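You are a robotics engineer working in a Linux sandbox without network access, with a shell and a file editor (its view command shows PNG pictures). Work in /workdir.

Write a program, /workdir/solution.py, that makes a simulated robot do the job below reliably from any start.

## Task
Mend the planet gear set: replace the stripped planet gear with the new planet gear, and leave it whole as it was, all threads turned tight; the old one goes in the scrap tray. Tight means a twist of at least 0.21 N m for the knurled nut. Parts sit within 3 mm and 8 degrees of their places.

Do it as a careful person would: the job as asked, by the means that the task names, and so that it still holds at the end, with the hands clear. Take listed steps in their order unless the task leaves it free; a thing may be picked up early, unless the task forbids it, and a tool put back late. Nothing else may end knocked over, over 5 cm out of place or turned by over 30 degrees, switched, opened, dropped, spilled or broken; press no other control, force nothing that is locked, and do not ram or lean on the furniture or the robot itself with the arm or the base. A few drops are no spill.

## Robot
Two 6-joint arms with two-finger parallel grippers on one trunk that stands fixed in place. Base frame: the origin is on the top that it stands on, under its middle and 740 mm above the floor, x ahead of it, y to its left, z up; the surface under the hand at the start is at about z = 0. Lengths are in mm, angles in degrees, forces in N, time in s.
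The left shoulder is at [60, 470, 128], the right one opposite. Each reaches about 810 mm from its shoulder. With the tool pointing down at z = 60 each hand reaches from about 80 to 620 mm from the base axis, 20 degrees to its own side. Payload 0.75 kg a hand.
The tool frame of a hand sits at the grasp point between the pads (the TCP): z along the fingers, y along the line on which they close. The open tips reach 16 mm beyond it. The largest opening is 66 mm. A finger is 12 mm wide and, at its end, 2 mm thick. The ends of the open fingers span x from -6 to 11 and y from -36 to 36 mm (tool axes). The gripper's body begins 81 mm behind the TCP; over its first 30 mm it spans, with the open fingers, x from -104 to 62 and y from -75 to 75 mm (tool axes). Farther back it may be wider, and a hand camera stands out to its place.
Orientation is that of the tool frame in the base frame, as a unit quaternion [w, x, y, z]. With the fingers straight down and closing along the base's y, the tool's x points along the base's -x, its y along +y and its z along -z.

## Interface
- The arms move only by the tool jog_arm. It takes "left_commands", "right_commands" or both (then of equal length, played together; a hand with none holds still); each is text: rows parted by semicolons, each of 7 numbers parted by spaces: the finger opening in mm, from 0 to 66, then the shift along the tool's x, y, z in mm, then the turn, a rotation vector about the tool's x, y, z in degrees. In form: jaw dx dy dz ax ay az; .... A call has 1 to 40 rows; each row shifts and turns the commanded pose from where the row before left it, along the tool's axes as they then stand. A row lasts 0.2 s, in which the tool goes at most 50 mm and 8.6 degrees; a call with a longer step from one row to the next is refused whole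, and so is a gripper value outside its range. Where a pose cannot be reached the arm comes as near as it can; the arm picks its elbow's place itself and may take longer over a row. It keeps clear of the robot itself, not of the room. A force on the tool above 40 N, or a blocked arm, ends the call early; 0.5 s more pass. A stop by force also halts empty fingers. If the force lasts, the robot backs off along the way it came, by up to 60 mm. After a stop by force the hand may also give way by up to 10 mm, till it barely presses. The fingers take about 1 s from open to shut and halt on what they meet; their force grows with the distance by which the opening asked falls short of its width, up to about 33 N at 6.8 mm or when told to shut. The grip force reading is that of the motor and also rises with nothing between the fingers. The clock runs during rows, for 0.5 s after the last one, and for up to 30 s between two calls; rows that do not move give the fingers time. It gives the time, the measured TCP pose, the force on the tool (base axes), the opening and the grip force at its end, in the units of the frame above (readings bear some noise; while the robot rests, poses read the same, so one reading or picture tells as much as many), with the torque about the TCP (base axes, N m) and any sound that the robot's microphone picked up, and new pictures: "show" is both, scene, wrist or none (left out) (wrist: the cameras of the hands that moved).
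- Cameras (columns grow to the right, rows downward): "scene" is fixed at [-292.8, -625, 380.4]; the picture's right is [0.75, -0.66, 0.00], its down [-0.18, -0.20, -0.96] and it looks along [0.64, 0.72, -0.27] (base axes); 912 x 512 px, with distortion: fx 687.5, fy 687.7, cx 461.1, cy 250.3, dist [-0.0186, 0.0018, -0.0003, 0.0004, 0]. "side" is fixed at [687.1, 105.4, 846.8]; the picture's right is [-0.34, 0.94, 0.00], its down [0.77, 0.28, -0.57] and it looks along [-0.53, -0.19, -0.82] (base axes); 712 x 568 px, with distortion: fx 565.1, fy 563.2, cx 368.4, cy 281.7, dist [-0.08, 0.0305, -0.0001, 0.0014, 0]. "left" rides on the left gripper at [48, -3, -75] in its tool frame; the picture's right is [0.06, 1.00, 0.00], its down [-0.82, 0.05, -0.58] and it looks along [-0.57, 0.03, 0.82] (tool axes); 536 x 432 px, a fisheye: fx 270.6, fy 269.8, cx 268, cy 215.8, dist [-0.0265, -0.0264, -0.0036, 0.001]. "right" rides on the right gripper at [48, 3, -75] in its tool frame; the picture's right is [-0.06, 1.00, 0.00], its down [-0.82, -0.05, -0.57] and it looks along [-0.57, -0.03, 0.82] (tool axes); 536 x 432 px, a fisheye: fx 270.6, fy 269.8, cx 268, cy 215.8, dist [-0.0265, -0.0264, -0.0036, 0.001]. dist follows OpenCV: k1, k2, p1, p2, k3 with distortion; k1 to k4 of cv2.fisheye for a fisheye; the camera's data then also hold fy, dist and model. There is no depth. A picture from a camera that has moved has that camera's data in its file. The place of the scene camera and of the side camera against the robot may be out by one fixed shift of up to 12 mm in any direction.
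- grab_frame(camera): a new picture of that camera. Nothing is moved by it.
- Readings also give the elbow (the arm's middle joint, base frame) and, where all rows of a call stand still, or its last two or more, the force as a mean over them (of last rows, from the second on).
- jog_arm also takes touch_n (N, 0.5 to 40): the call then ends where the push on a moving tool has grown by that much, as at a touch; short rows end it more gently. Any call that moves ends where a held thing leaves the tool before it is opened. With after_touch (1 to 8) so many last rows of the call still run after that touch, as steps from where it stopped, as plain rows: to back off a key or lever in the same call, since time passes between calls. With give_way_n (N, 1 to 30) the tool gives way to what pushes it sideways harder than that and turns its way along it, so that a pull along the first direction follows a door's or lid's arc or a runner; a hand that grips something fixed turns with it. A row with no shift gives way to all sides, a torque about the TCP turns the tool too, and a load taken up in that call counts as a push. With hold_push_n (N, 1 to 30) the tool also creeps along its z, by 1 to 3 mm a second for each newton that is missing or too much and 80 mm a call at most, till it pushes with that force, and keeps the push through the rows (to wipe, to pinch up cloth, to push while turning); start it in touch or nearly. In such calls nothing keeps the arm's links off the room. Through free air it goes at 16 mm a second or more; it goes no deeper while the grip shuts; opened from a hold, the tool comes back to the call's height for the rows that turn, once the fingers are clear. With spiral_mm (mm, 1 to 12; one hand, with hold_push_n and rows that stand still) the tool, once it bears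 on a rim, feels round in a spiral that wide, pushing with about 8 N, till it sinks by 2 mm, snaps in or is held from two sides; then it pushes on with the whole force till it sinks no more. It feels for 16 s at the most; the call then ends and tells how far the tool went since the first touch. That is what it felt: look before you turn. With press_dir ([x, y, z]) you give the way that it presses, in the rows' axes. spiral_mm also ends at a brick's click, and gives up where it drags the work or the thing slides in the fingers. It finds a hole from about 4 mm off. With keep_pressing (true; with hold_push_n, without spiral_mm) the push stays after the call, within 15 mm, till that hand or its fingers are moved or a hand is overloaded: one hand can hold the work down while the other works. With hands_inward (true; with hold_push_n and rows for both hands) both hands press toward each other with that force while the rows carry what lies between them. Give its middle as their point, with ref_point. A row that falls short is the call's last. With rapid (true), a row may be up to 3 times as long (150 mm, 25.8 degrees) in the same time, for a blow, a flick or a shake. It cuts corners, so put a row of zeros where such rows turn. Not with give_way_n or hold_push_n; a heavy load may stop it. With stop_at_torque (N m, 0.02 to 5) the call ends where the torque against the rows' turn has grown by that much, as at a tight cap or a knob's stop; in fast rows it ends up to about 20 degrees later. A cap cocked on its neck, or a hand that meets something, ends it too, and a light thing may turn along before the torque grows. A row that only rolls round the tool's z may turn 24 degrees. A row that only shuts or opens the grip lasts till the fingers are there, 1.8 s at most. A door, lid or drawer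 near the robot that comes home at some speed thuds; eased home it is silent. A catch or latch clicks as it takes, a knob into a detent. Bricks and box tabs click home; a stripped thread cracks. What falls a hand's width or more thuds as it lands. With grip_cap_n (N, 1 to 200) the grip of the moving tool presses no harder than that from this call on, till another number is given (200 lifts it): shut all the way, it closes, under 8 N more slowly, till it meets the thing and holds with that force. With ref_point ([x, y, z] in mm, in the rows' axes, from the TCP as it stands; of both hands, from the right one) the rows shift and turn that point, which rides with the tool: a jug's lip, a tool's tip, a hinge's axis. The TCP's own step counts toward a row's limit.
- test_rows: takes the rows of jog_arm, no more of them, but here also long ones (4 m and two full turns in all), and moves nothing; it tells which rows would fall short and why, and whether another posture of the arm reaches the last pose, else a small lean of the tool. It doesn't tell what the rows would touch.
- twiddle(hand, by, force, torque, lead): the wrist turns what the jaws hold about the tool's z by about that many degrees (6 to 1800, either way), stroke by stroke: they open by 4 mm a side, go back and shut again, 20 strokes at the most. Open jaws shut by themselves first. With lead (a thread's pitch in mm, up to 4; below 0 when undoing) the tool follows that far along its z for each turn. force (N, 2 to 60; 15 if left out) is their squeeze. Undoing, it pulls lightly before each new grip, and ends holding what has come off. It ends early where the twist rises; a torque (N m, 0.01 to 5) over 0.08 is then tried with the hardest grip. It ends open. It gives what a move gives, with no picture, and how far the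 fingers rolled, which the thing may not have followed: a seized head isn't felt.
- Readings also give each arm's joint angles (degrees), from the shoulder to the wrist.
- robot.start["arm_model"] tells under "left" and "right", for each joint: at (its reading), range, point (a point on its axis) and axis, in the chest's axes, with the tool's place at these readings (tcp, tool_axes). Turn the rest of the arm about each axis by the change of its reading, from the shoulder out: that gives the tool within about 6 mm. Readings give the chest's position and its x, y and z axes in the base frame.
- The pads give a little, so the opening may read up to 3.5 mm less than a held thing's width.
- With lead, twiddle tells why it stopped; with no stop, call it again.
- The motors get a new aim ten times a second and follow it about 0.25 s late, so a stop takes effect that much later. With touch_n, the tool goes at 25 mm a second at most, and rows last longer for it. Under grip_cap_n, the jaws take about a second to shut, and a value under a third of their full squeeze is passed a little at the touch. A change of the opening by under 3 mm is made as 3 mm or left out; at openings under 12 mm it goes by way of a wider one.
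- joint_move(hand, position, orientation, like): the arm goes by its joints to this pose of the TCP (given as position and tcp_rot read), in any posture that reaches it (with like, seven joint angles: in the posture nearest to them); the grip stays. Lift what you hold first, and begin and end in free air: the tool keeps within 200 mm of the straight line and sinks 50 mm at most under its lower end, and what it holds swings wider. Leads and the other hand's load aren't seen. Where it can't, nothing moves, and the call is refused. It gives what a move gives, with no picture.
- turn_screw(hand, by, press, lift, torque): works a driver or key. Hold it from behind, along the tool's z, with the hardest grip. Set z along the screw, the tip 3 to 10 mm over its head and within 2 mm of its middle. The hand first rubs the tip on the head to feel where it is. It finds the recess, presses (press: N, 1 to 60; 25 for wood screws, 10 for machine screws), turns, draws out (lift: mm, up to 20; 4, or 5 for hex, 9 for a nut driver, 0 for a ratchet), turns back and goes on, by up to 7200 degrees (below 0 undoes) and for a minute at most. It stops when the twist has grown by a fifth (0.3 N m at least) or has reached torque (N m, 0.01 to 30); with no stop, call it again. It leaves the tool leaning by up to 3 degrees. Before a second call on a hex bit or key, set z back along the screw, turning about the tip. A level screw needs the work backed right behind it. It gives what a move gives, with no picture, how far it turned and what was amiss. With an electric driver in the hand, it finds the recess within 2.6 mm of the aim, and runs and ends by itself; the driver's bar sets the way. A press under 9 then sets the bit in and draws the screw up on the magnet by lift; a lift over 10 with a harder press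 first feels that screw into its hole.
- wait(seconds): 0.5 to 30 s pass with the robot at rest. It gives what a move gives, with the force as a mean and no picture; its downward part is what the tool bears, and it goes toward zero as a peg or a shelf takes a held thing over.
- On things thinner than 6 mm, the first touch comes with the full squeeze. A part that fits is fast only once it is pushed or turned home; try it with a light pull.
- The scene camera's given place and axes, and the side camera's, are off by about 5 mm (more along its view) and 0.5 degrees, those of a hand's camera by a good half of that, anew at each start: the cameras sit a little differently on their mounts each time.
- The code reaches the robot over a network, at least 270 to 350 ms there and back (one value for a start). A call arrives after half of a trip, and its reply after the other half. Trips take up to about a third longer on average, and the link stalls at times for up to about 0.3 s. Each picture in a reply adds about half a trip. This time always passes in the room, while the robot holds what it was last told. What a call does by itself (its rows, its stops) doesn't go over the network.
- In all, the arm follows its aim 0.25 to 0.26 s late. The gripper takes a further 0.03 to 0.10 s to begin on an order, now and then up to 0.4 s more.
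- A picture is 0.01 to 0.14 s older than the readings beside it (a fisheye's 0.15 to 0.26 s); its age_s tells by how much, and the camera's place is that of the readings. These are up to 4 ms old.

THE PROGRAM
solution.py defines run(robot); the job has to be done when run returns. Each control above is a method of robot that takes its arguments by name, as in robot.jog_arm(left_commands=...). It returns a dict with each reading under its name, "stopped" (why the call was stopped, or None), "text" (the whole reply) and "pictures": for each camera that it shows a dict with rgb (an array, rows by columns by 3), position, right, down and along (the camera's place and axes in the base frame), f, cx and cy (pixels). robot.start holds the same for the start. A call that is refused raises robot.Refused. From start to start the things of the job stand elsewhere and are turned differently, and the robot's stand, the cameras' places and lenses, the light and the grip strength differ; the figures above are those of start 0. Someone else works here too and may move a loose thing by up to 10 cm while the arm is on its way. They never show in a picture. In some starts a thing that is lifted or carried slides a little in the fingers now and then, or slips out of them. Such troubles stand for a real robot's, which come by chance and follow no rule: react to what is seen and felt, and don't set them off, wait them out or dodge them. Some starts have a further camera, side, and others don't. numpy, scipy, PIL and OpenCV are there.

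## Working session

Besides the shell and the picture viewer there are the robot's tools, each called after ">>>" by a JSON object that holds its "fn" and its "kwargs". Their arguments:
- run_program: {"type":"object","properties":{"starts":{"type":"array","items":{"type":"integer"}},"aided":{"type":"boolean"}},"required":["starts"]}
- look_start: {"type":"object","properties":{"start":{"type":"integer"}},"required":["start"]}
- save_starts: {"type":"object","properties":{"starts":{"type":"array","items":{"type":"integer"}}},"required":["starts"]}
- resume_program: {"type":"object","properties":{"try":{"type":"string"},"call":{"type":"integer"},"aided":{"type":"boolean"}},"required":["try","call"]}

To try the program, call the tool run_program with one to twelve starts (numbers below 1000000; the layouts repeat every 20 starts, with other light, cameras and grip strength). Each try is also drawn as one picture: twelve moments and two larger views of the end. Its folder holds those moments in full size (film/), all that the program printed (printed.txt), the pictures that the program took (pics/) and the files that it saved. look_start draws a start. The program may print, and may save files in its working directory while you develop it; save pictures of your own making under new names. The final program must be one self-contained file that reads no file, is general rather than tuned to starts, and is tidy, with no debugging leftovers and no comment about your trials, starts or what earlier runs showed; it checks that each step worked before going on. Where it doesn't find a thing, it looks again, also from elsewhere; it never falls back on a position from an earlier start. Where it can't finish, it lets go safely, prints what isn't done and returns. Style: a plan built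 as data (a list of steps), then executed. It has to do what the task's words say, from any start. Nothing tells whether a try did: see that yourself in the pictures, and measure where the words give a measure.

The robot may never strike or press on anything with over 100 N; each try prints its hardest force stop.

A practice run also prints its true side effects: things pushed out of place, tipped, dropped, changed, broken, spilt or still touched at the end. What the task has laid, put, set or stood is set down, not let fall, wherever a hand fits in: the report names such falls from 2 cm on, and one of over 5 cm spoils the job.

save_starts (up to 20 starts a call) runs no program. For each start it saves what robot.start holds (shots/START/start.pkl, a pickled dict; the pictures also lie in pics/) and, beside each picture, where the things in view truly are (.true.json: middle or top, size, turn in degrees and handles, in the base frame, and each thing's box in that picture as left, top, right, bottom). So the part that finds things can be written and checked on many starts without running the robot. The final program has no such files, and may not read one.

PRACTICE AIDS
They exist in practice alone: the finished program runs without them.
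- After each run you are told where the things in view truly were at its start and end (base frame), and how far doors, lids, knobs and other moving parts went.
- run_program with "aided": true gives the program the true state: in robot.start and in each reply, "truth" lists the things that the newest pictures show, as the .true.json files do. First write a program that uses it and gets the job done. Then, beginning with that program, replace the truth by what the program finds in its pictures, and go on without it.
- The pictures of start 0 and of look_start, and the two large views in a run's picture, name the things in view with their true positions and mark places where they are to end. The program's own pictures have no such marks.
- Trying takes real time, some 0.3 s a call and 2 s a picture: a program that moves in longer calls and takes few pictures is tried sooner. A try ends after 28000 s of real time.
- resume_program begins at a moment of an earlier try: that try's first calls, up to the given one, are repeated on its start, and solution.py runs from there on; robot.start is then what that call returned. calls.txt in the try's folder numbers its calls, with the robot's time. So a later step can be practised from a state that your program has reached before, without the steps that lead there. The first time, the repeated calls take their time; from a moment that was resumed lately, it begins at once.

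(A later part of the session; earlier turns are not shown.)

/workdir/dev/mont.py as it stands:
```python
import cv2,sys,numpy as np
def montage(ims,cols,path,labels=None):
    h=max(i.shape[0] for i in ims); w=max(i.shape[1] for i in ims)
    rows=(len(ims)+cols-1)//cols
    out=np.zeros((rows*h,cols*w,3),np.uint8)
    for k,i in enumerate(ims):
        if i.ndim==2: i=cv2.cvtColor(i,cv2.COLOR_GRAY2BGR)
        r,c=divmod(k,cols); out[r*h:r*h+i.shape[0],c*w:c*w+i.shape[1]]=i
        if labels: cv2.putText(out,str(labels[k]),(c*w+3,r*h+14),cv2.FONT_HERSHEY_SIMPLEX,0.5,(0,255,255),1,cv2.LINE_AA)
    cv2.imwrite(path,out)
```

View /workdir/v/a.png

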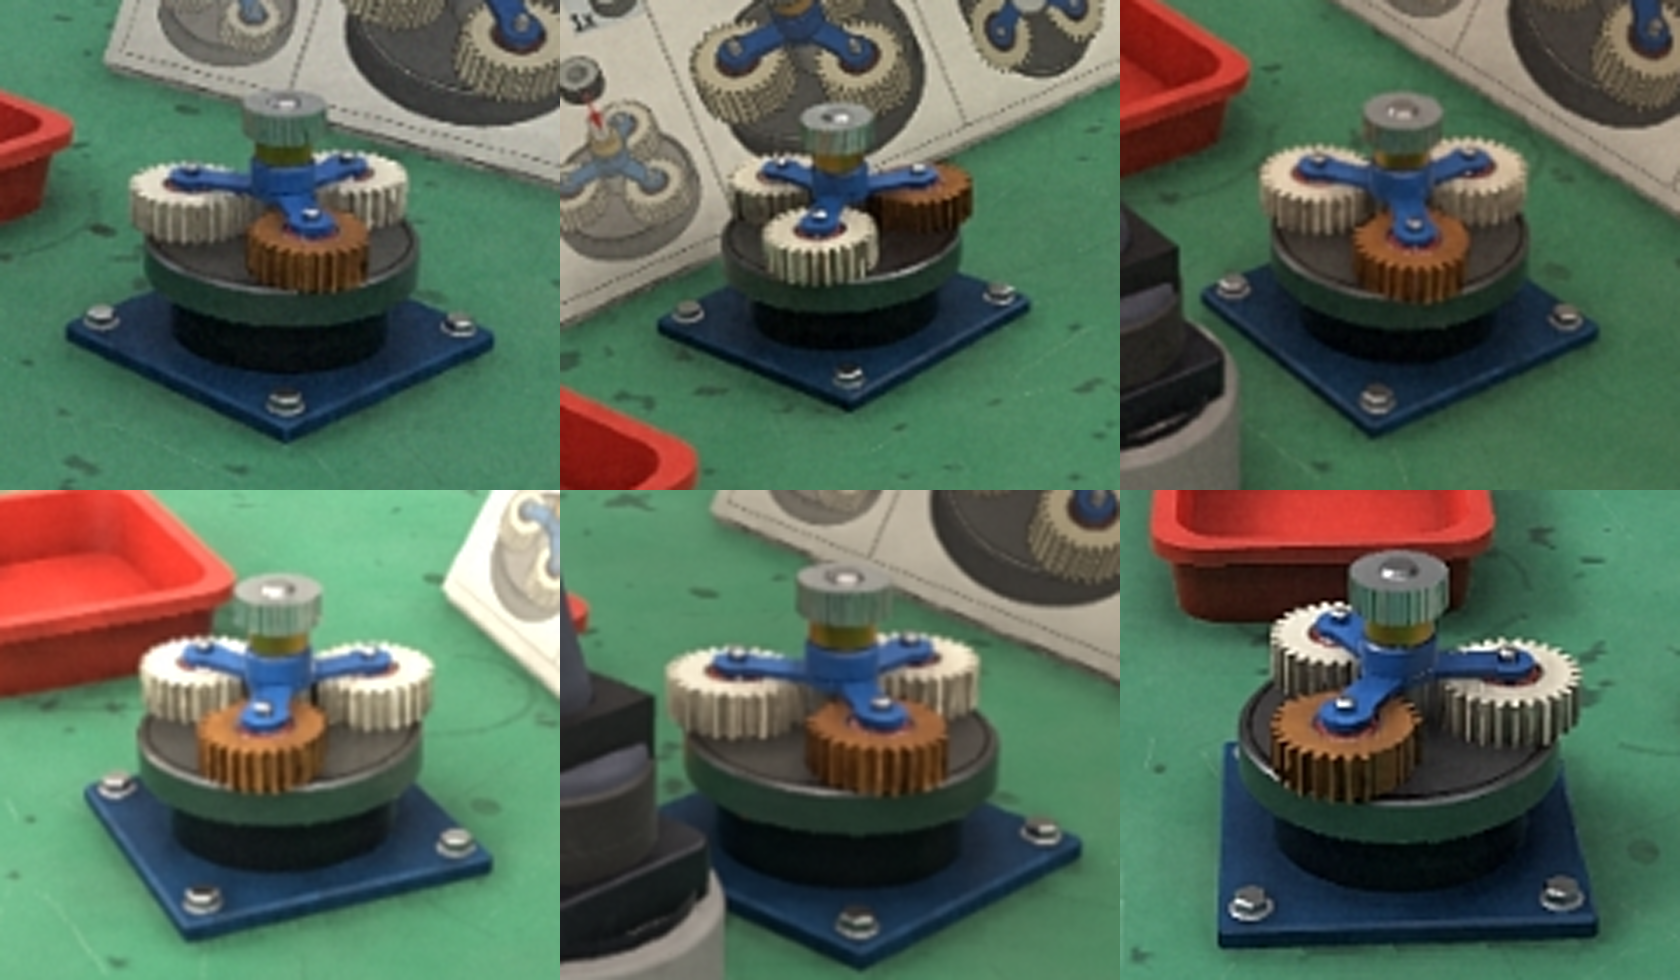

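View /workdir/v/b.png

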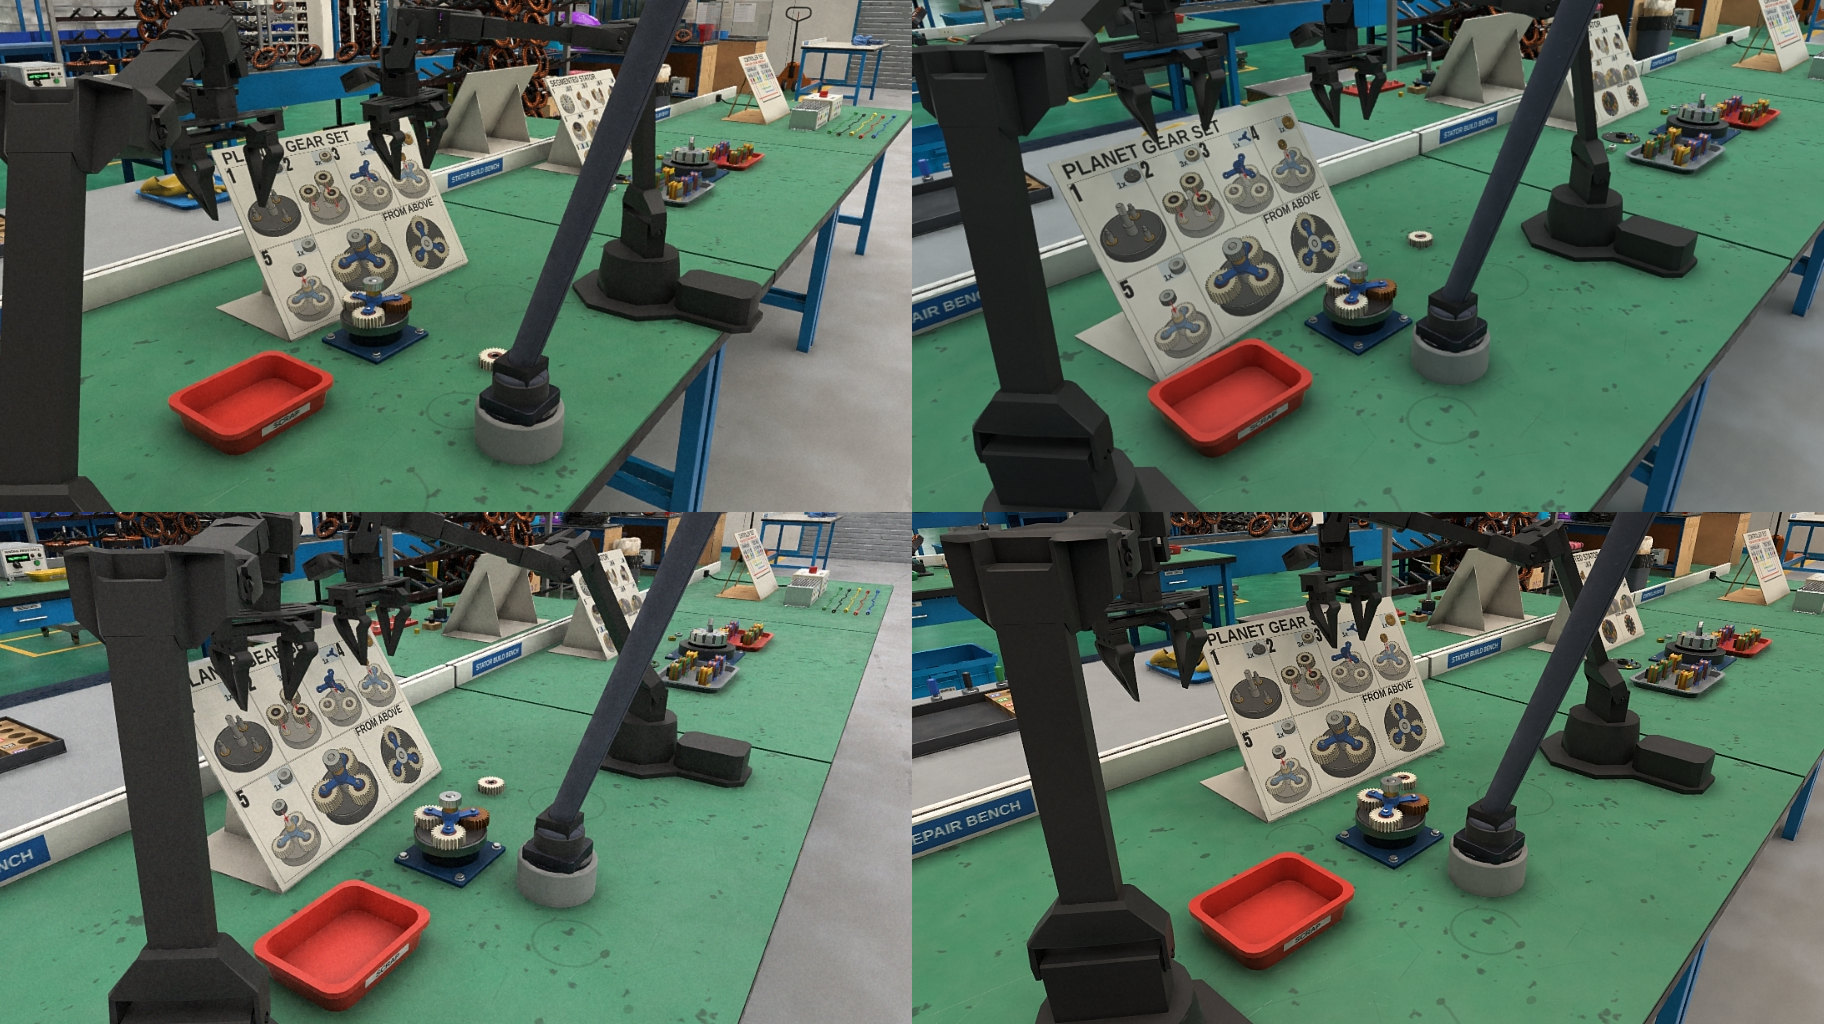

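```bash
cd /workdir; cat > solution.py <<'E'
import numpy as np, pickle, os
from scipy.spatial.transform import Rotation as Rot
LOG=[]
DOWN=np.diag([-1.,1,-1])
def Rz(a): return Rot.from_euler('z',a,degrees=True).as_matrix()
def pose(r,h):
    q=r[h+'_tcp_rot']; return np.array(r[h+'_position']),Rot.from_quat([q[1],q[2],q[3],q[0]]).as_matrix()
def run(robot):
    print(os.getcwd(), os.listdir('.'))
    print([a for a in dir(robot) if not a.startswith('_')])
    h='right'
    cmd=list(pose(robot.start,h))
    def go(p,R,jaw=66,show='none',step=25,hold=2,**kw):
        p=np.array(p,float)
        rv=Rot.from_matrix(cmd[1].T@R).as_rotvec(degrees=True)
        n=int(max(1,np.ceil(np.linalg.norm(p-cmd[0])/step),np.ceil(np.linalg.norm(rv)/8)))
        rows=[];Rc=cmd[1];d=(p-cmd[0])/n
        for i in range(n):
            rows.append([jaw,*(Rc.T@d),*(rv/n)]);Rc=Rc@Rot.from_rotvec(rv/n,degrees=True).as_matrix()
        rows+=[[jaw,0,0,0,0,0,0]]*hold
        r=robot.jog_arm(**{h+'_commands':'; '.join(' '.join('%.3f'%x for x in w) for w in rows)},show=show,**kw)
        cmd[0]=p;cmd[1]=R
        m,M=pose(r,h)
        print('go',p.round(1),'err',(m-p).round(1),Rot.from_matrix(M@R.T).as_rotvec(degrees=True).round(2),'F',r[h+'_contact_force'],r[h+'_torque'],r['stopped'],r['time_s'])
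        LOG.append(('go',p,R,r))
        return r
    def pic():
        r=robot.grab_frame(camera=h); LOG.append(('pic',r)); return r
    c=np.array([t for t in robot.start['truth'] if t['name']=='planet carrier'][0]['centre']);c[2]=0
    print(robot.start['truth'])
    r=go(cmd[0],cmd[1]);print(r['text'],r.keys())
    go(cmd[0],cmd[1])
    r=go(c+[-30,0,200],DOWN);r=pic();print(r['text'],r.keys())
    go(cmd[0],cmd[1]);go(cmd[0],cmd[1])
    go(c+[-30,0,150],DOWN);pic()
    go(c+[0,0,135],DOWN);pic()
    for d in ([1,0,0],)*6+([-1,0,0],)*8+([0,1,0],)*6+([0,-1,0],)*8+([0,0,1],)*8+([0,0,-1],)*8:
        go(cmd[0]+d,DOWN)
    pic()
    for a in (45,90,135,-45,-90):
        go(c+[0,0,135],Rz(a)@DOWN);pic()
    go(c+[-70,0,135],DOWN);pic()
    go(c+[-90,0,70],DOWN);pic()
    go(c+[-90,-90,70],Rz(45)@DOWN);pic()
    go(c+[0,-100,70],Rz(90)@DOWN);pic()
    for j in (50,44,30,20,10,0):
        go(c+[0,-150,100],Rz(90)@DOWN,jaw=j,hold=5);pic()
    pickle.dump(LOG,open('log.pkl','wb'))
E
```

```text
(no output)
```

>>> {"fn": "run_program", "kwargs": {"starts": [19], "aided": true}}

```text
start 19: the program ran to its end; ended at 128 s after 85 calls; force stops 0; side effects: none; picture: runs/002_start19/film.png
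truly, at the start (base frame, mm): planet gear middle [184.0, -80.0, 53.0], turned -90.0 degrees; planet gear middle [133.0, -51.0, 53.0], turned -90.0 degrees; planet gear middle [277.0, -253.0, 7.0], turned 21.0 degrees; gear retainer middle [158.0, -80.0, 67.0], turned -90.0 degrees; brass collar middle [150.0, -80.0, 78.0], turned -90.0 degrees; knurled nut middle [150.0, -80.0, 89.0], turned -90.0 degrees; stripped planet gear middle [133.0, -109.0, 53.0], turned -90.0 degrees; scrap scrap tray top [130.0, 150.0, 4.0], turned -90.0 degrees; leaflet middle [443.0, -140.0, 133.0], turned -85.0 degrees; planet carrier middle [150.0, -80.0, 55.0], turned -90.0 degrees
truly, at the end (base frame, mm): planet gear middle [184.0, -80.0, 53.0], turned -90.0 degrees; planet gear middle [133.0, -51.0, 53.0], turned -90.0 degrees; planet gear middle [277.0, -253.0, 7.0], turned 21.0 degrees; gear retainer middle [158.0, -80.0, 67.0], turned -90.0 degrees; brass collar middle [150.0, -80.0, 78.0], turned -90.0 degrees; knurled nut middle [150.0, -80.0, 89.0], turned -90.0 degrees; stripped planet gear middle [133.0, -109.0, 53.0], turned -90.0 degrees; scrap scrap tray top [130.0, 150.0, 4.0], turned -90.0 degrees; planet carrier middle [150.0, -80.0, 55.0], turned -90.0 degrees; leaflet middle [443.0, -140.0, 133.0], turned -85.0 degrees; scrap tray middle [130.0, 150.0, 18.0], turned -90.0 degrees
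5] [0.12, -0.02, -0.01] None 69.2
go [148. -82. 141.] err [ -1.2  -1.  -11.9] [-1.95 -0.11  0.11] F [0.1, 1.4, -3.2] [-0.09, 0.05, 0.02] None 70.7
go [148. -82. 140.] err [ -1.1  -1.  -10.9] [-1.95 -0.11  0.11] F [0.1, 3.1, -2.8] [-0.23, 0.07, -0.03] None 72.1
go [148. -82. 139.] err [-0.9 -0.3 -9.9] [-1.72 -0.11  0.11] F [1.3, 7.1, -0.6] [-0.26, 0.09, 0.0] None 73.6
go [148. -82. 138.] err [-0.6  0.3 -8.9] [-1.49 -0.23  0.11] F [2.2, 7.5, 0.3] [-0.2, 0.06, -0.08] None 75.0
go [148. -82. 137.] err [-0.5  0.8 -7.9] [-1.26 -0.23  0.11] F [1.8, 6.7, 0.8] [-0.24, 0.09, -0.05] None 76.5
go [148. -82. 136.] err [-0.2  1.4 -7.2] [-1.26 -0.34  0.11] F [1.4, 7.5, 1.8] [-0.24, 0.06, -0.01] None 78.0
go [148. -82. 135.] err [-0.1  1.8 -6.6] [-1.03 -0.34  0.11] F [2.2, 7.4, 2.1] [-0.23, 0.09, -0.02] None 79.5
go [150. -80. 135.] err [-2.  -0.5 -6.6] [-0.93 -0.14  0.03] F [-2.0, -0.9, -2.2] [-0.22, 0.09, -0.07] None 82.4
go [150. -80. 135.] err [-0.7 -0.9 -6.4] [-1.05 -0.24  0.16] F [-0.2, -0.6, -0.9] [-0.19, 0.11, -0.03] None 85.5
go [150. -80. 135.] err [-0.3 -0.4 -6.4] [-0.96 -0.22 -0.03] F [1.7, 5.1, 1.2] [-0.23, 0.08, -0.01] None 88.4
go [150. -80. 135.] err [-0.4 -0.6 -6.4] [-1.07 -0.18  0.18] F [0.0, 0.1, 0.3] [-0.22, 0.05, 0.03] None 94.8
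go [150. -80. 135.] err [-0.4 -0.5 -6.4] [-0.97 -0.16  0.16] F [0.4, 1.7, 0.0] [-0.09, 0.01, 0.03] None 97.8
go [ 80. -80. 135.] err [ 0.5  1.8 -9.5] [-1.38 -0.46 -0.11] F [-0.3, 7.9, -0.1] [0.14, -0.11, 0.0] None 102.0
go [ 60. -80.  70.] err [2.9 2.  2.3] [ 0.11 -0.34 -0.11] F [-0.3, 3.1, 3.8] [-0.23, 0.0, 0.05] None 104.4
go [  60. -170.   70.] err [ 1.6  1.1 -5.7] [-1.16 -0.48 -0.23] F [1.1, 9.1, -1.7] [0.07, 0.02, -0.05] None 107.4
go [ 150. -180.   70.] err [-0.4 -2.  -3.9] [-0.81 -0.32  0.16] F [-1.9, -4.0, -0.7] [-0.28, 0.05, -0.02] None 110.4
go [ 150. -230.  100.] err [-1.   2.9 -3.2] [-0.57 -0.41  0.16] F [2.0, 7.7, -0.9] [0.22, -0.08, -0.03] None 113.4
go [ 150. -230.  100.] err [-1.2  2.1 -3.7] [-0.73 -0.41  0.16] F [1.8, 9.1, 0.1] [-0.01, 0.03, -0.03] None 116.0
go [ 150. -230.  100.] err [-1.2  2.1 -3.7] [-0.73 -0.41  0.16] F [0.8, 5.8, -1.0] [0.21, -0.07, 0.02] None 118.8
go [ 150. -230.  100.] err [-1.2  2.1 -3.7] [-0.73 -0.41  0.16] F [0.9, 5.1, -1.4] [0.22, -0.07, -0.04] None 121.6
go [ 150. -230.  100.] err [-1.2  2.1 -3.7] [-0.73 -0.41  0.16] F [1.8, 6.2, -1.3] [0.21, -0.05, -0.03] None 124.4
go [ 150. -230.  100.] err [-1.2  2.1 -3.7] [-0.73 -0.41  0.16] F [1.7, 4.9, -1.5] [0.16, -0.06, -0.01] None 127.1
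```

```bash
cd /workdir; ls runs/002_start19 runs/002_start19/*/ | head -80; cut -c1-400 runs/002_start19/printed.txt | head -100; head -5 runs/002_start19/calls.txt | cut -c1-300
```

```text
runs/002_start19:
calls.txt
film
film.png
log.pkl
pics
printed.txt
solution.py

runs/002_start19/film/:
00_0s.png
01_12s.png
02_24s.png
03_35s.png
04_47s.png
05_59s.png
06_65s.png
07_77s.png
08_88s.png
09_102s.png
10_113s.png
11_128s.png

runs/002_start19/pics/:
000_left.json
000_left.png
000_right.json
000_right.png
000_scene.json
000_scene.png
000_side.json
000_side.png
005_right.json
005_right.png
010_right.json
010_right.png
012_right.json
012_right.png
068_right.json
068_right.png
071_right.json
071_right.png
073_right.json
073_right.png
076_right.json
076_right.png
079_right.json
079_right.png
081_right.json
081_right.png
084_right.json
084_right.png
086_right.json
086_right.png
089_right.json
089_right.png
091_right.json
091_right.png
094_right.json
094_right.png
096_right.json
096_right.png
098_right.json
098_right.png
101_right.json
101_right.png
103_right.json
103_right.png
105_right.json
105_right.png
/workdir/runs/002_start19 ['.link', 'solution.py', 'printed.txt', 'pics']
['Refused', 'start']
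[{'name': 'planet gear', 'centre': [184.0, -80.0, 53.0], 'size': [44.0, 44.0, 14.0], 'yaw': -90.0, 'tilt': 0, 'foot_top_z': [46.0, 60.0]}, {'name': 'planet gear', 'centre': [133.0, -51.0, 53.0], 'size': [44.0, 44.0, 14.0], 'yaw': -90.0, 'tilt': 0, 'foot_top_z': [46.0, 60.0]}, {'name': 'planet gear', 'centre': [277.0, -253.0, 7.0], 'size': [44.0, 44.0, 14.0], 'yaw': 21.0, 'tilt': 0, 'foot_top_z': [
go [ 283.3 -355.2  309.4] err [0.1 0.1 0. ] [ 0.11  0.11 -0.  ] F [-2.4, -0.4, -3.0] [0.09, -0.21, 0.0] None 1.4
time_s: 1.4
left_position: [397.2, 469.6, 306.0]
left_tcp_rot: [-0.005, 0.0, 1.0, 0.001]
left_contact_force: [-1.6, 0.5, -1.2]
left_mean force: [-1.5, -0.06, -1.64]
left_torque: [0.01, -0.23, -0.03]
left_opening: 66.0
left_gripper_force: 0.1
left_joint angles: [0.2, -2.0, 0.0, 77.4, -0.1, 105.3, 0.1]
left_elbow: [109.2, 470.0, 430.0]
right_position: [283.4, -355.1, 309.4]
right_tcp_rot: [-0.004, 0.001, 1.0, -0.003]
right_contact_force: [-2.4, -0.4, -3.0]
right_mean force: [-1.84, -0.51, -2.62]
right_torque: [0.09, -0.21, 0.0]
right_opening: 66.0
right_gripper_force: 0.0
right_joint angles: [27.3, -18.1, 0.0, 93.2, -0.1, 105.5, 27.3]
right_elbow: [26.9, -486.9, 432.1]
right joints allow a turn about the tool's z of: [140.0, -200.0]
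chest position: [-0.0, 0.0, 128.0]
chest axes: [[1.0, 0.0, 0.0], [0.0, 1.0, 0.0], [0.0, 0.0, 1.0]] dict_keys(['stopped', 'text', 'time_s', 'left_position', 'left_tcp_rot', 'left_contact_force', 'left_mean force', 'left_torque', 'left_opening', 'left_gripper_force', 'left_joint angles', 'left_elbow', 'right_position', 'right_tcp_rot', 'right_contact_force', 'right_mean force', 'right_torque', 'right_opening', 'right_gripper_force', 
go [ 283.3 -355.2  309.4] err [0.1 0.1 0. ] [ 0.11  0.11 -0.  ] F [-2.1, -0.7, -3.3] [0.08, -0.17, 0.0] None 2.8
go [120. -80. 200.] err [-0.1 -3.  -2.2] [-0.57 -0.46  0.11] F [-2.1, -9.3, -2.7] [-0.11, 0.07, 0.05] None 6.9
taken dict_keys(['stopped', 'text', 'taken', 'truth', 'pictures'])
go [120. -80. 200.] err [-0.1 -3.  -2.2] [-0.57 -0.46  0.11] F [-0.3, -9.8, -3.6] [-0.12, 0.06, 0.03] None 8.9
go [120. -80. 200.] err [-0.1 -3.  -2.2] [-0.57 -0.46  0.11] F [-0.2, -9.9, -3.4] [-0.16, 0.08, 0.04] None 10.3
go [120. -80. 150.] err [0.1 1.2 3.2] [ 0.34 -0.46  0.23] F [0.3, 2.9, 4.9] [-0.23, 0.08, 0.01] None 12.0
go [150. -80. 135.] err [-0.4  1.5  3.5] [ 0.23 -0.57  0.11] F [-0.1, 2.6, 4.6] [-0.22, 0.11, -0.04] None 14.2
go [151. -80. 135.] err [-0.9  1.5  3.2] [ 0.23 -0.57  0.11] F [-0.7, 0.3, 3.2] [-0.26, 0.07, -0.05] None 16.3
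go [152. -80. 135.] err [-0.4  1.1  3.3] [ 0.23 -0.57  0.11] F [0.7, 2.1, 2.9] [-0.13, 0.0, -0.04] None 17.8
go [153. -80. 135.] err [-0.8  1.1  2.8] [ 0.23 -0.57  0.11] F [-0.4, 0.7, 3.0] [-0.21, 0.06, 0.01] None 19.3
go [154. -80. 135.] err [-1.8  1.1  2.8] [ 0.23 -0.57  0.11] F [0.0, 1.0, 4.1] [-0.23, 0.05, -0.04] None 20.8
go [155. -80. 135.] err [-1.5  1.3  2.9] [ 0.34 -0.57  0.11] F [0.5, 1.8, 3.8] [-0.21, 0.08, -0.02] None 22.2
go [156. -80. 135.] err [-1.7  0.8  2.2] [ 0.23 -0.57  0.11] F [0.5, 0.0, 2.7] [-0.19, 0.06, -0.03] None 23.7
go [155. -80. 135.] err [-0.7  0.8  2.1] [ 0.23 -0.57  0.11] F [-0.1, 0.1, 2.3] [-0.17, 0.03, 0.0] None 25.2
go [154. -80. 135.] err [0.2 0.6 1.9] [ 0.11 -0.46  0.11] F [1.2, 3.8, 4.0] [-0.18, 0.0, 0.03] None 26.7
go [153. -80. 135.] err [1.3 0.6 1.9] [ 0.11 -0.46  0.11] F [1.0, 2.0, 4.2] [-0.28, 0.06, 0.01] None 28.1
go [152. -80. 135.] err [0.8 0.7 1.4] [ 0.11 -0.46  0.11] F [0.9, 2.2, 3.2] [-0.23, 0.07, 0.05] None 29.6
go [151. -80. 135.] err [0.9 0.8 1.1] [ 0.11 -0.46  0.11] F [1.5, 1.6, 3.2] [-0.12, 0.06, -0.02] None 31.1
go [150. -80. 135.] err [0.7 1.1 1.4] [ 0.11 -0.46  0.11] F [1.1, 2.6, 3.7] [-0.11, 0.02, 0.02] None 32.5
go [149. -80. 135.] err [1.3 0.9 1. ] [ 0.   -0.46  0.11] F [1.8, 3.9, 3.8] [-0.17, 0.06, 0.03] None 34.0
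go [148. -80. 135.] err [1.  1.3 1.1] [ 0.   -0.46  0.11] F [2.4, 4.0, 4.1] [-0.21, 0.03, 0.05] None 35.5
go [148. -79. 135.] err [1.  0.3 1.1] [ 0.   -0.46  0.11] F [0.4, 1.8, 3.4] [-0.23, 0.07, -0.01] None 37.0
go [148. -78. 135.] err [ 0.9 -0.7  1.2] [ 0.   -0.46  0.11] F [0.7, -3.7, 0.8] [-0.13, 0.04, 0.02] None 38.5
go [148. -77. 135.] err [ 0.8 -1.6 -0.7] [-0.23 -0.46  0.11] F [-1.5, -7.0, -0.8] [-0.01, 0.01, 0.03] None 39.9
go [148. -76. 135.] err [ 0.7 -2.6 -1.4] [-0.34 -0.34  0.11] F [-2.1, -9.4, -2.9] [0.11, -0.01, -0.02] None 41.4
go [148. -75. 135.] err [ 0.2 -2.9 -2. ] [-0.46 -0.46  0.11] F [-0.9, -10.0, -2.5] [0.03, 0.0, 0.04] None 42.9
go [148. -74. 135.] err [ 0.9 -2.2 -1.6] [-0.23 -0.46  0.11] F [-0.9, -9.6, -3.9] [0.18, 0.0, 0.04] None 44.3
go [148. -75. 135.] err [ 0.7 -1.1 -1.6] [-0.23 -0.46  0.11] F [-1.0, -6.1, -1.0] [0.06, -0.02, 0.04] None 45.8
go [148. -76. 135.] err [ 0.7 -0.1 -1.6] [-0.23 -0.46  0.11] F [-0.8, -3.0, 0.4] [0.04, 0.02, 0.02] None 47.3
go [148. -77. 135.] err [ 0.7  0.9 -1.6] [-0.23 -0.46  0.11] F [0.2, 3.0, 2.7] [-0.1, 0.03, 0.0] None 48.7
go [148. -78. 135.] err [ 0.7  1.9 -1.6] [-0.23 -0.46  0.11] F [2.6, 6.3, 3.3] [-0.16, 0.06, 0.01] None 50.2
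go [148. -79. 135.] err [-0.1  1.1 -3.5] [-0.57 -0.34  0.11] F [1.3, 6.6, 2.7] [-0.18, 0.06, 0.02] None 51.7
go [148. -80. 135.] err [ 0.   1.6 -4.7] [-0.69 -0.34  0.11] F [1.9, 7.8, 2.8] [-0.2, 0.08, 0.02] None 53.1
go [148. -81. 135.] err [-0.2  2.  -4.9] [-0.8  -0.23  0.11] F [1.8, 8.8, 2.1] [-0.11, 0.02, -0.01] None 54.6
go [148. -82. 135.] err [-0.5  1.8 -6.3] [-1.03 -0.34  0.11] F [0.8, 8.0, 1.8] [-0.23, 0.06, 0.0] None 56.1
go [148. -82. 136.] err [-0.5  1.9 -7.3] [-1.03 -0.34  0.11] F [2.2, 9.1, 1.6] [-0.09, 0.02, -0.04] None 57.5
go [148. -82. 137.] err [-0.5  1.9 -8.3] [-1.03 -0.34  0.11] F [0.8, 8.0, 0.4] [0.08, 0.04, -0.01] None 59.0
go [148. -82. 138.] err [-0.5  1.7 -9.3] [-1.03 -0.34  0.11] F [0.9, 6.7, -0.9] [0.24, -0.06, -0.01] None 60.5
go [148. -82. 139.] err [ -0.6   0.9 -10.3] [-1.26 -0.23  0.11] F [-0.2, 2.5, -1.8] [0.21, -0.02, 0.02] None 61.9
go [148. -82. 140.] err [ -0.8   0.4 -11.2] [-1.49 -0.23  0.11] F [-0.1, 1.2, -4.5] [0.22, -0.02, 0.01] None 63.5
go [148. -82. 141.] err [ -0.8  -0.2 -12.3] [-1.6  -0.23  0.11] F [-0.9, 0.3, -3.0] [0.2, -0.02, 0.04] None 64.9
go [148. -82. 142.] err [ -1.1  -0.8 -13.1] [-1.83 -0.11  0.11] F [-0.9, -1.9, -5.5] [0.26, -0.06, -0.03] None 66.3
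go [148. -82. 143.] err [ -1.2  -1.3 -14.1] [-1.95 -0.11  0.11] F [-1.0, -0.1, -5.2] [0.25, -0.04, -0.01] None 67.8
go [148. -82. 142.] err [ -1.2  -1.  -12.9] [-1.95 -0.11  0.11] F [0.5, -2.2, -4.5] [0.12, -0.02, -0.01] None 69.2
go [148. -82. 141.] err [ -1.2  -1.  -11.9] [-1.95 -0.11  0.11] F [0.1, 1.4, -3.2] [-0.09, 0.05, 0.02] None 70.7
go [148. -82. 140.] err [ -1.1  -1.  -10.9] [-1.95 -0.11  0.11] F [0.1, 3.1, -2.8] [-0.23, 0.07, -0.03] None 72.1
go [148. -82. 139.] err [-0.9 -0.3 -9.9] [-1.72 -0.11  0.11] F [1.3, 7.1, -0.6] [-0.26, 0.09, 0.0] None 73.6
go [148. -82. 138.] err [-0.6  0.3 -8.9] [-1.49 -0.23  0.11] F [2.2, 7.5, 0.3] [-0.2, 0.06, -0.08] None 75.0
go [148. -82. 137.] err [-0.5  0.8 -7.9] [-1.26 -0.23  0.11] F [1.8, 6.7, 0.8] [-0.24, 0.09, -0.05] None 76.5
go [148. -82. 136.] err [-0.2  1.4 -7.2] [-1.26 -0.34  0.11] F [1.4, 7.5, 1.8] [-0.24, 0.06, -0.01] None 78.0
go [148. -82. 135.] err [-0.1  1.8 -6.6] [-1.03 -0.34  0.11] F [2.2, 7.4, 2.1] [-0.23, 0.09, -0.02] None 79.5
go [150. -80. 135.] err [-2.  -0.5 -6.6] [-0.93 -0.14  0.03] F [-2.0, -0.9, -2.2] [-0.22, 0.09, -0.07] None 82.4
go [150. -80. 135.] err [-0.7 -0.9 -6.4] [-1.05 -0.24  0.16] F [-0.2, -0.6, -0.9] [-0.19, 0.11, -0.03] None 85.5
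go [150. -80. 135.] err [-0.3 -0.4 -6.4] [-0.96 -0.22 -0.03] F [1.7, 5.1, 1.2] [-0.23, 0.08, -0.01] None 88.4
go [150. -80. 135.] err [-0.4 -0.6 -6.4] [-1.07 -0.18  0.18] F [0.0, 0.1, 0.3] [-0.22, 0.05, 0.03] None 94.8
go [150. -80. 135.] err [-0.4 -0.5 -6.4] [-0.97 -0.16  0.16] F [0.4, 1.7, 0.0] [-0.09, 0.01, 0.03] None 97.8
go [ 80. -80. 135.] err [ 0.5  1.8 -9.5] [-1.38 -0.46 -0.11] F [-0.3, 7.9, -0.1] [0.14, -0.11, 0.0] None 102.0
go [ 60. -80.  70.] err [2.9 2.  2.3] [ 0.11 -0.34 -0.11] F [-0.3, 3.1, 3.8] [-0.23, 0.0, 0.05] None 104.4
go [  60. -170.   70.] err [ 1.6  1.1 -5.7] [-1.16 -0.48 -0.23] F [1.1, 9.1, -1.7] [0.07, 0.02, -0.05] None 107.4
go [ 150. -180.   70.] err [-0.4 -2.  -3.9] [-0.81 -0.32  0.16] F [-1.9, -4.0, -0.7] [-0.28, 0.05, -0.02] None 110.4
go [ 150. -230.  100.] err [-1.   2.9 -3.2] [-0.57 -0.41  0.16] F [2.0, 7.7, -0.9] [0.22, -0.08, -0.03] None 113.4
go [ 150. -230.  100.] err [-1.2  2.1 -3.7] [-0.73 -0.41  0.16] F [1.8, 9.1, 0.1] [-0.01, 0.03, -0.03] None 116.0
go [ 150. -230.  100.] err [-1.2  2.1 -3.7] [-0.73 -0.41  0.16] F [0.8, 5.8, -1.0] [0.21, -0.07, 0.02] None 118.8
go [ 150. -230.  100.] err [-1.2  2.1 -3.7] [-0.73 -0.41  0.16] F [0.9, 5.1, -1.4] [0.22, -0.07, -0.04] None 121.6
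go [ 150. -230.  100.] err [-1.2  2.1 -3.7] [-0.73 -0.41  0.16] F [1.8, 6.2, -1.3] [0.21, -0.05, -0.03] None 124.4
go [ 150. -230.  100.] err [-1.2  2.1 -3.7] [-0.73 -0.41  0.16] F [1.7, 4.9, -1.5] [0.16, -0.06, -0.01] None 127.1
1 1.4 s jog_arm
2 2.8 s jog_arm
3 6.9 s jog_arm
4 7.2 s grab_frame
5 8.9 s jog_arm
```

```bash
cd /workdir; cat > /tmp/t.py <<'E'
import sys; sys.path.insert(0,'dev')
from mont import *
import pickle
L=pickle.load(open('runs/002_start19/log.pkl','rb'))
P=[l[1]['pictures']['right'] for l in L if l[0]=='pic']
ims=[p['rgb'][:,:,::-1] for p in P]
idx=[0,1,2,4,5,6,8,9,10,12,15,18]
montage([ims[i] for i in idx],4,'v/a.png',idx)
E
python3 /tmp/t.py
```

```text
(no output)
```

View /workdir/v/a.png

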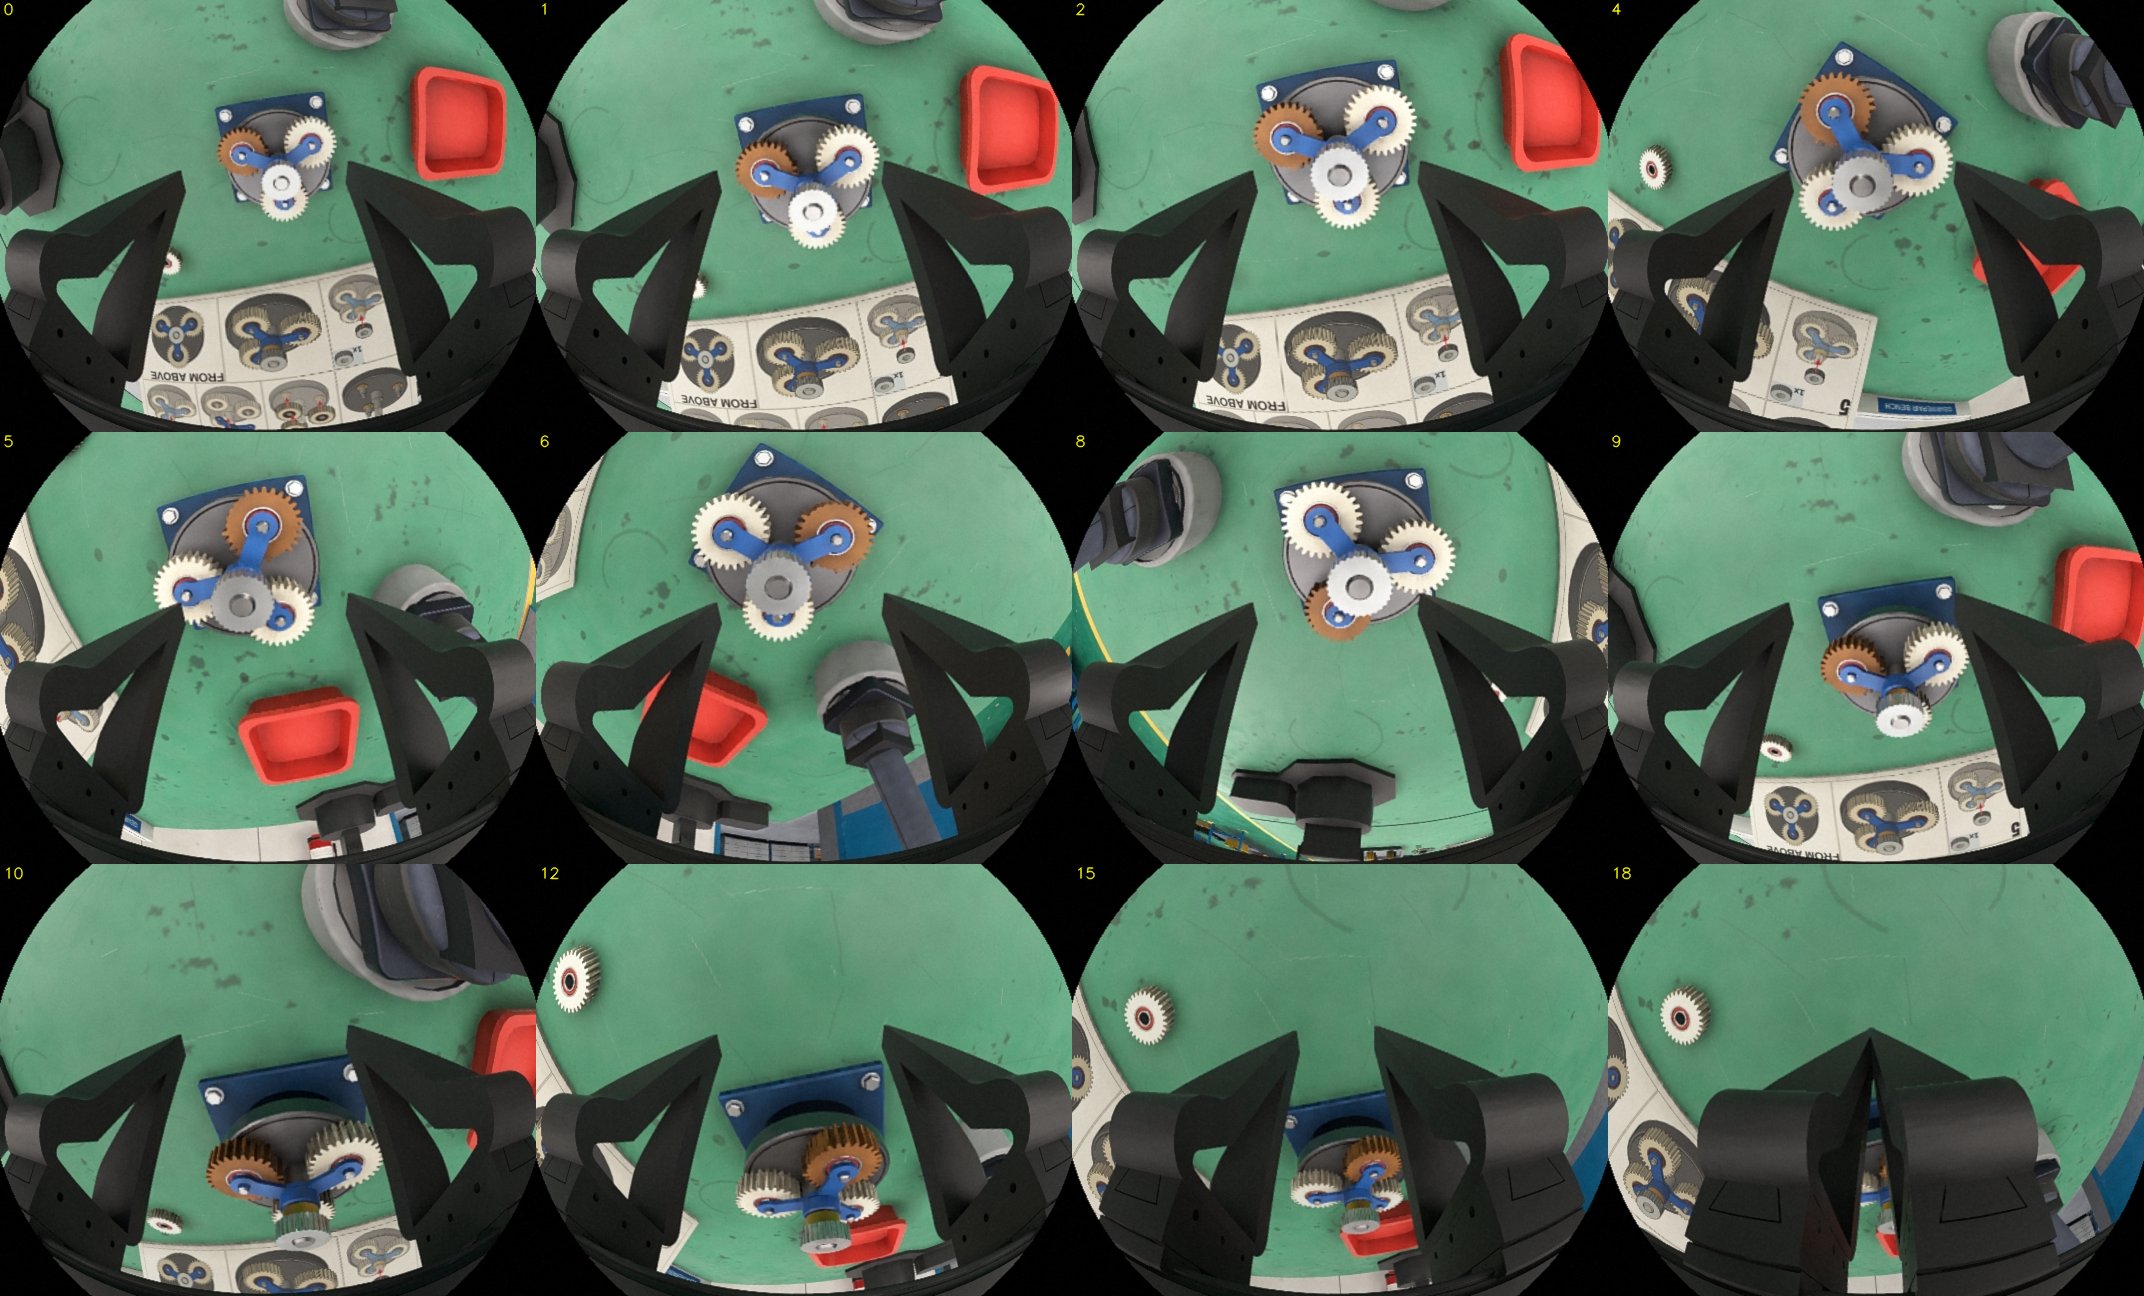

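```bash
cd /workdir; cat > /tmp/t.py <<'E'
import sys; sys.path.insert(0,'dev')
from mont import *
import pickle
L=pickle.load(open('runs/002_start19/log.pkl','rb'))
P=[l[1]['pictures']['right'] for l in L if l[0]=='pic']
ims=[p['rgb'][:,:,::-1] for p in P]
def z(i,x,y,w=200,s=4): return cv2.resize(ims[i][y:y+w,x:x+w],None,fx=s,fy=s,interpolation=cv2.INTER_CUBIC)
montage([z(5,140,30),z(10,195,190)],2,'v/a.png')
d=pickle.load(open('shots/0/start.pkl','rb'))
im=d['pictures']['left']['rgb'][::-1,::-1,::-1]
cv2.imwrite('v/b.png',cv2.resize(im[10:250,130:420],None,fx=4,fy=4,interpolation=cv2.INTER_CUBIC))
E
python3 /tmp/t.py
```

```text
(no output)
```

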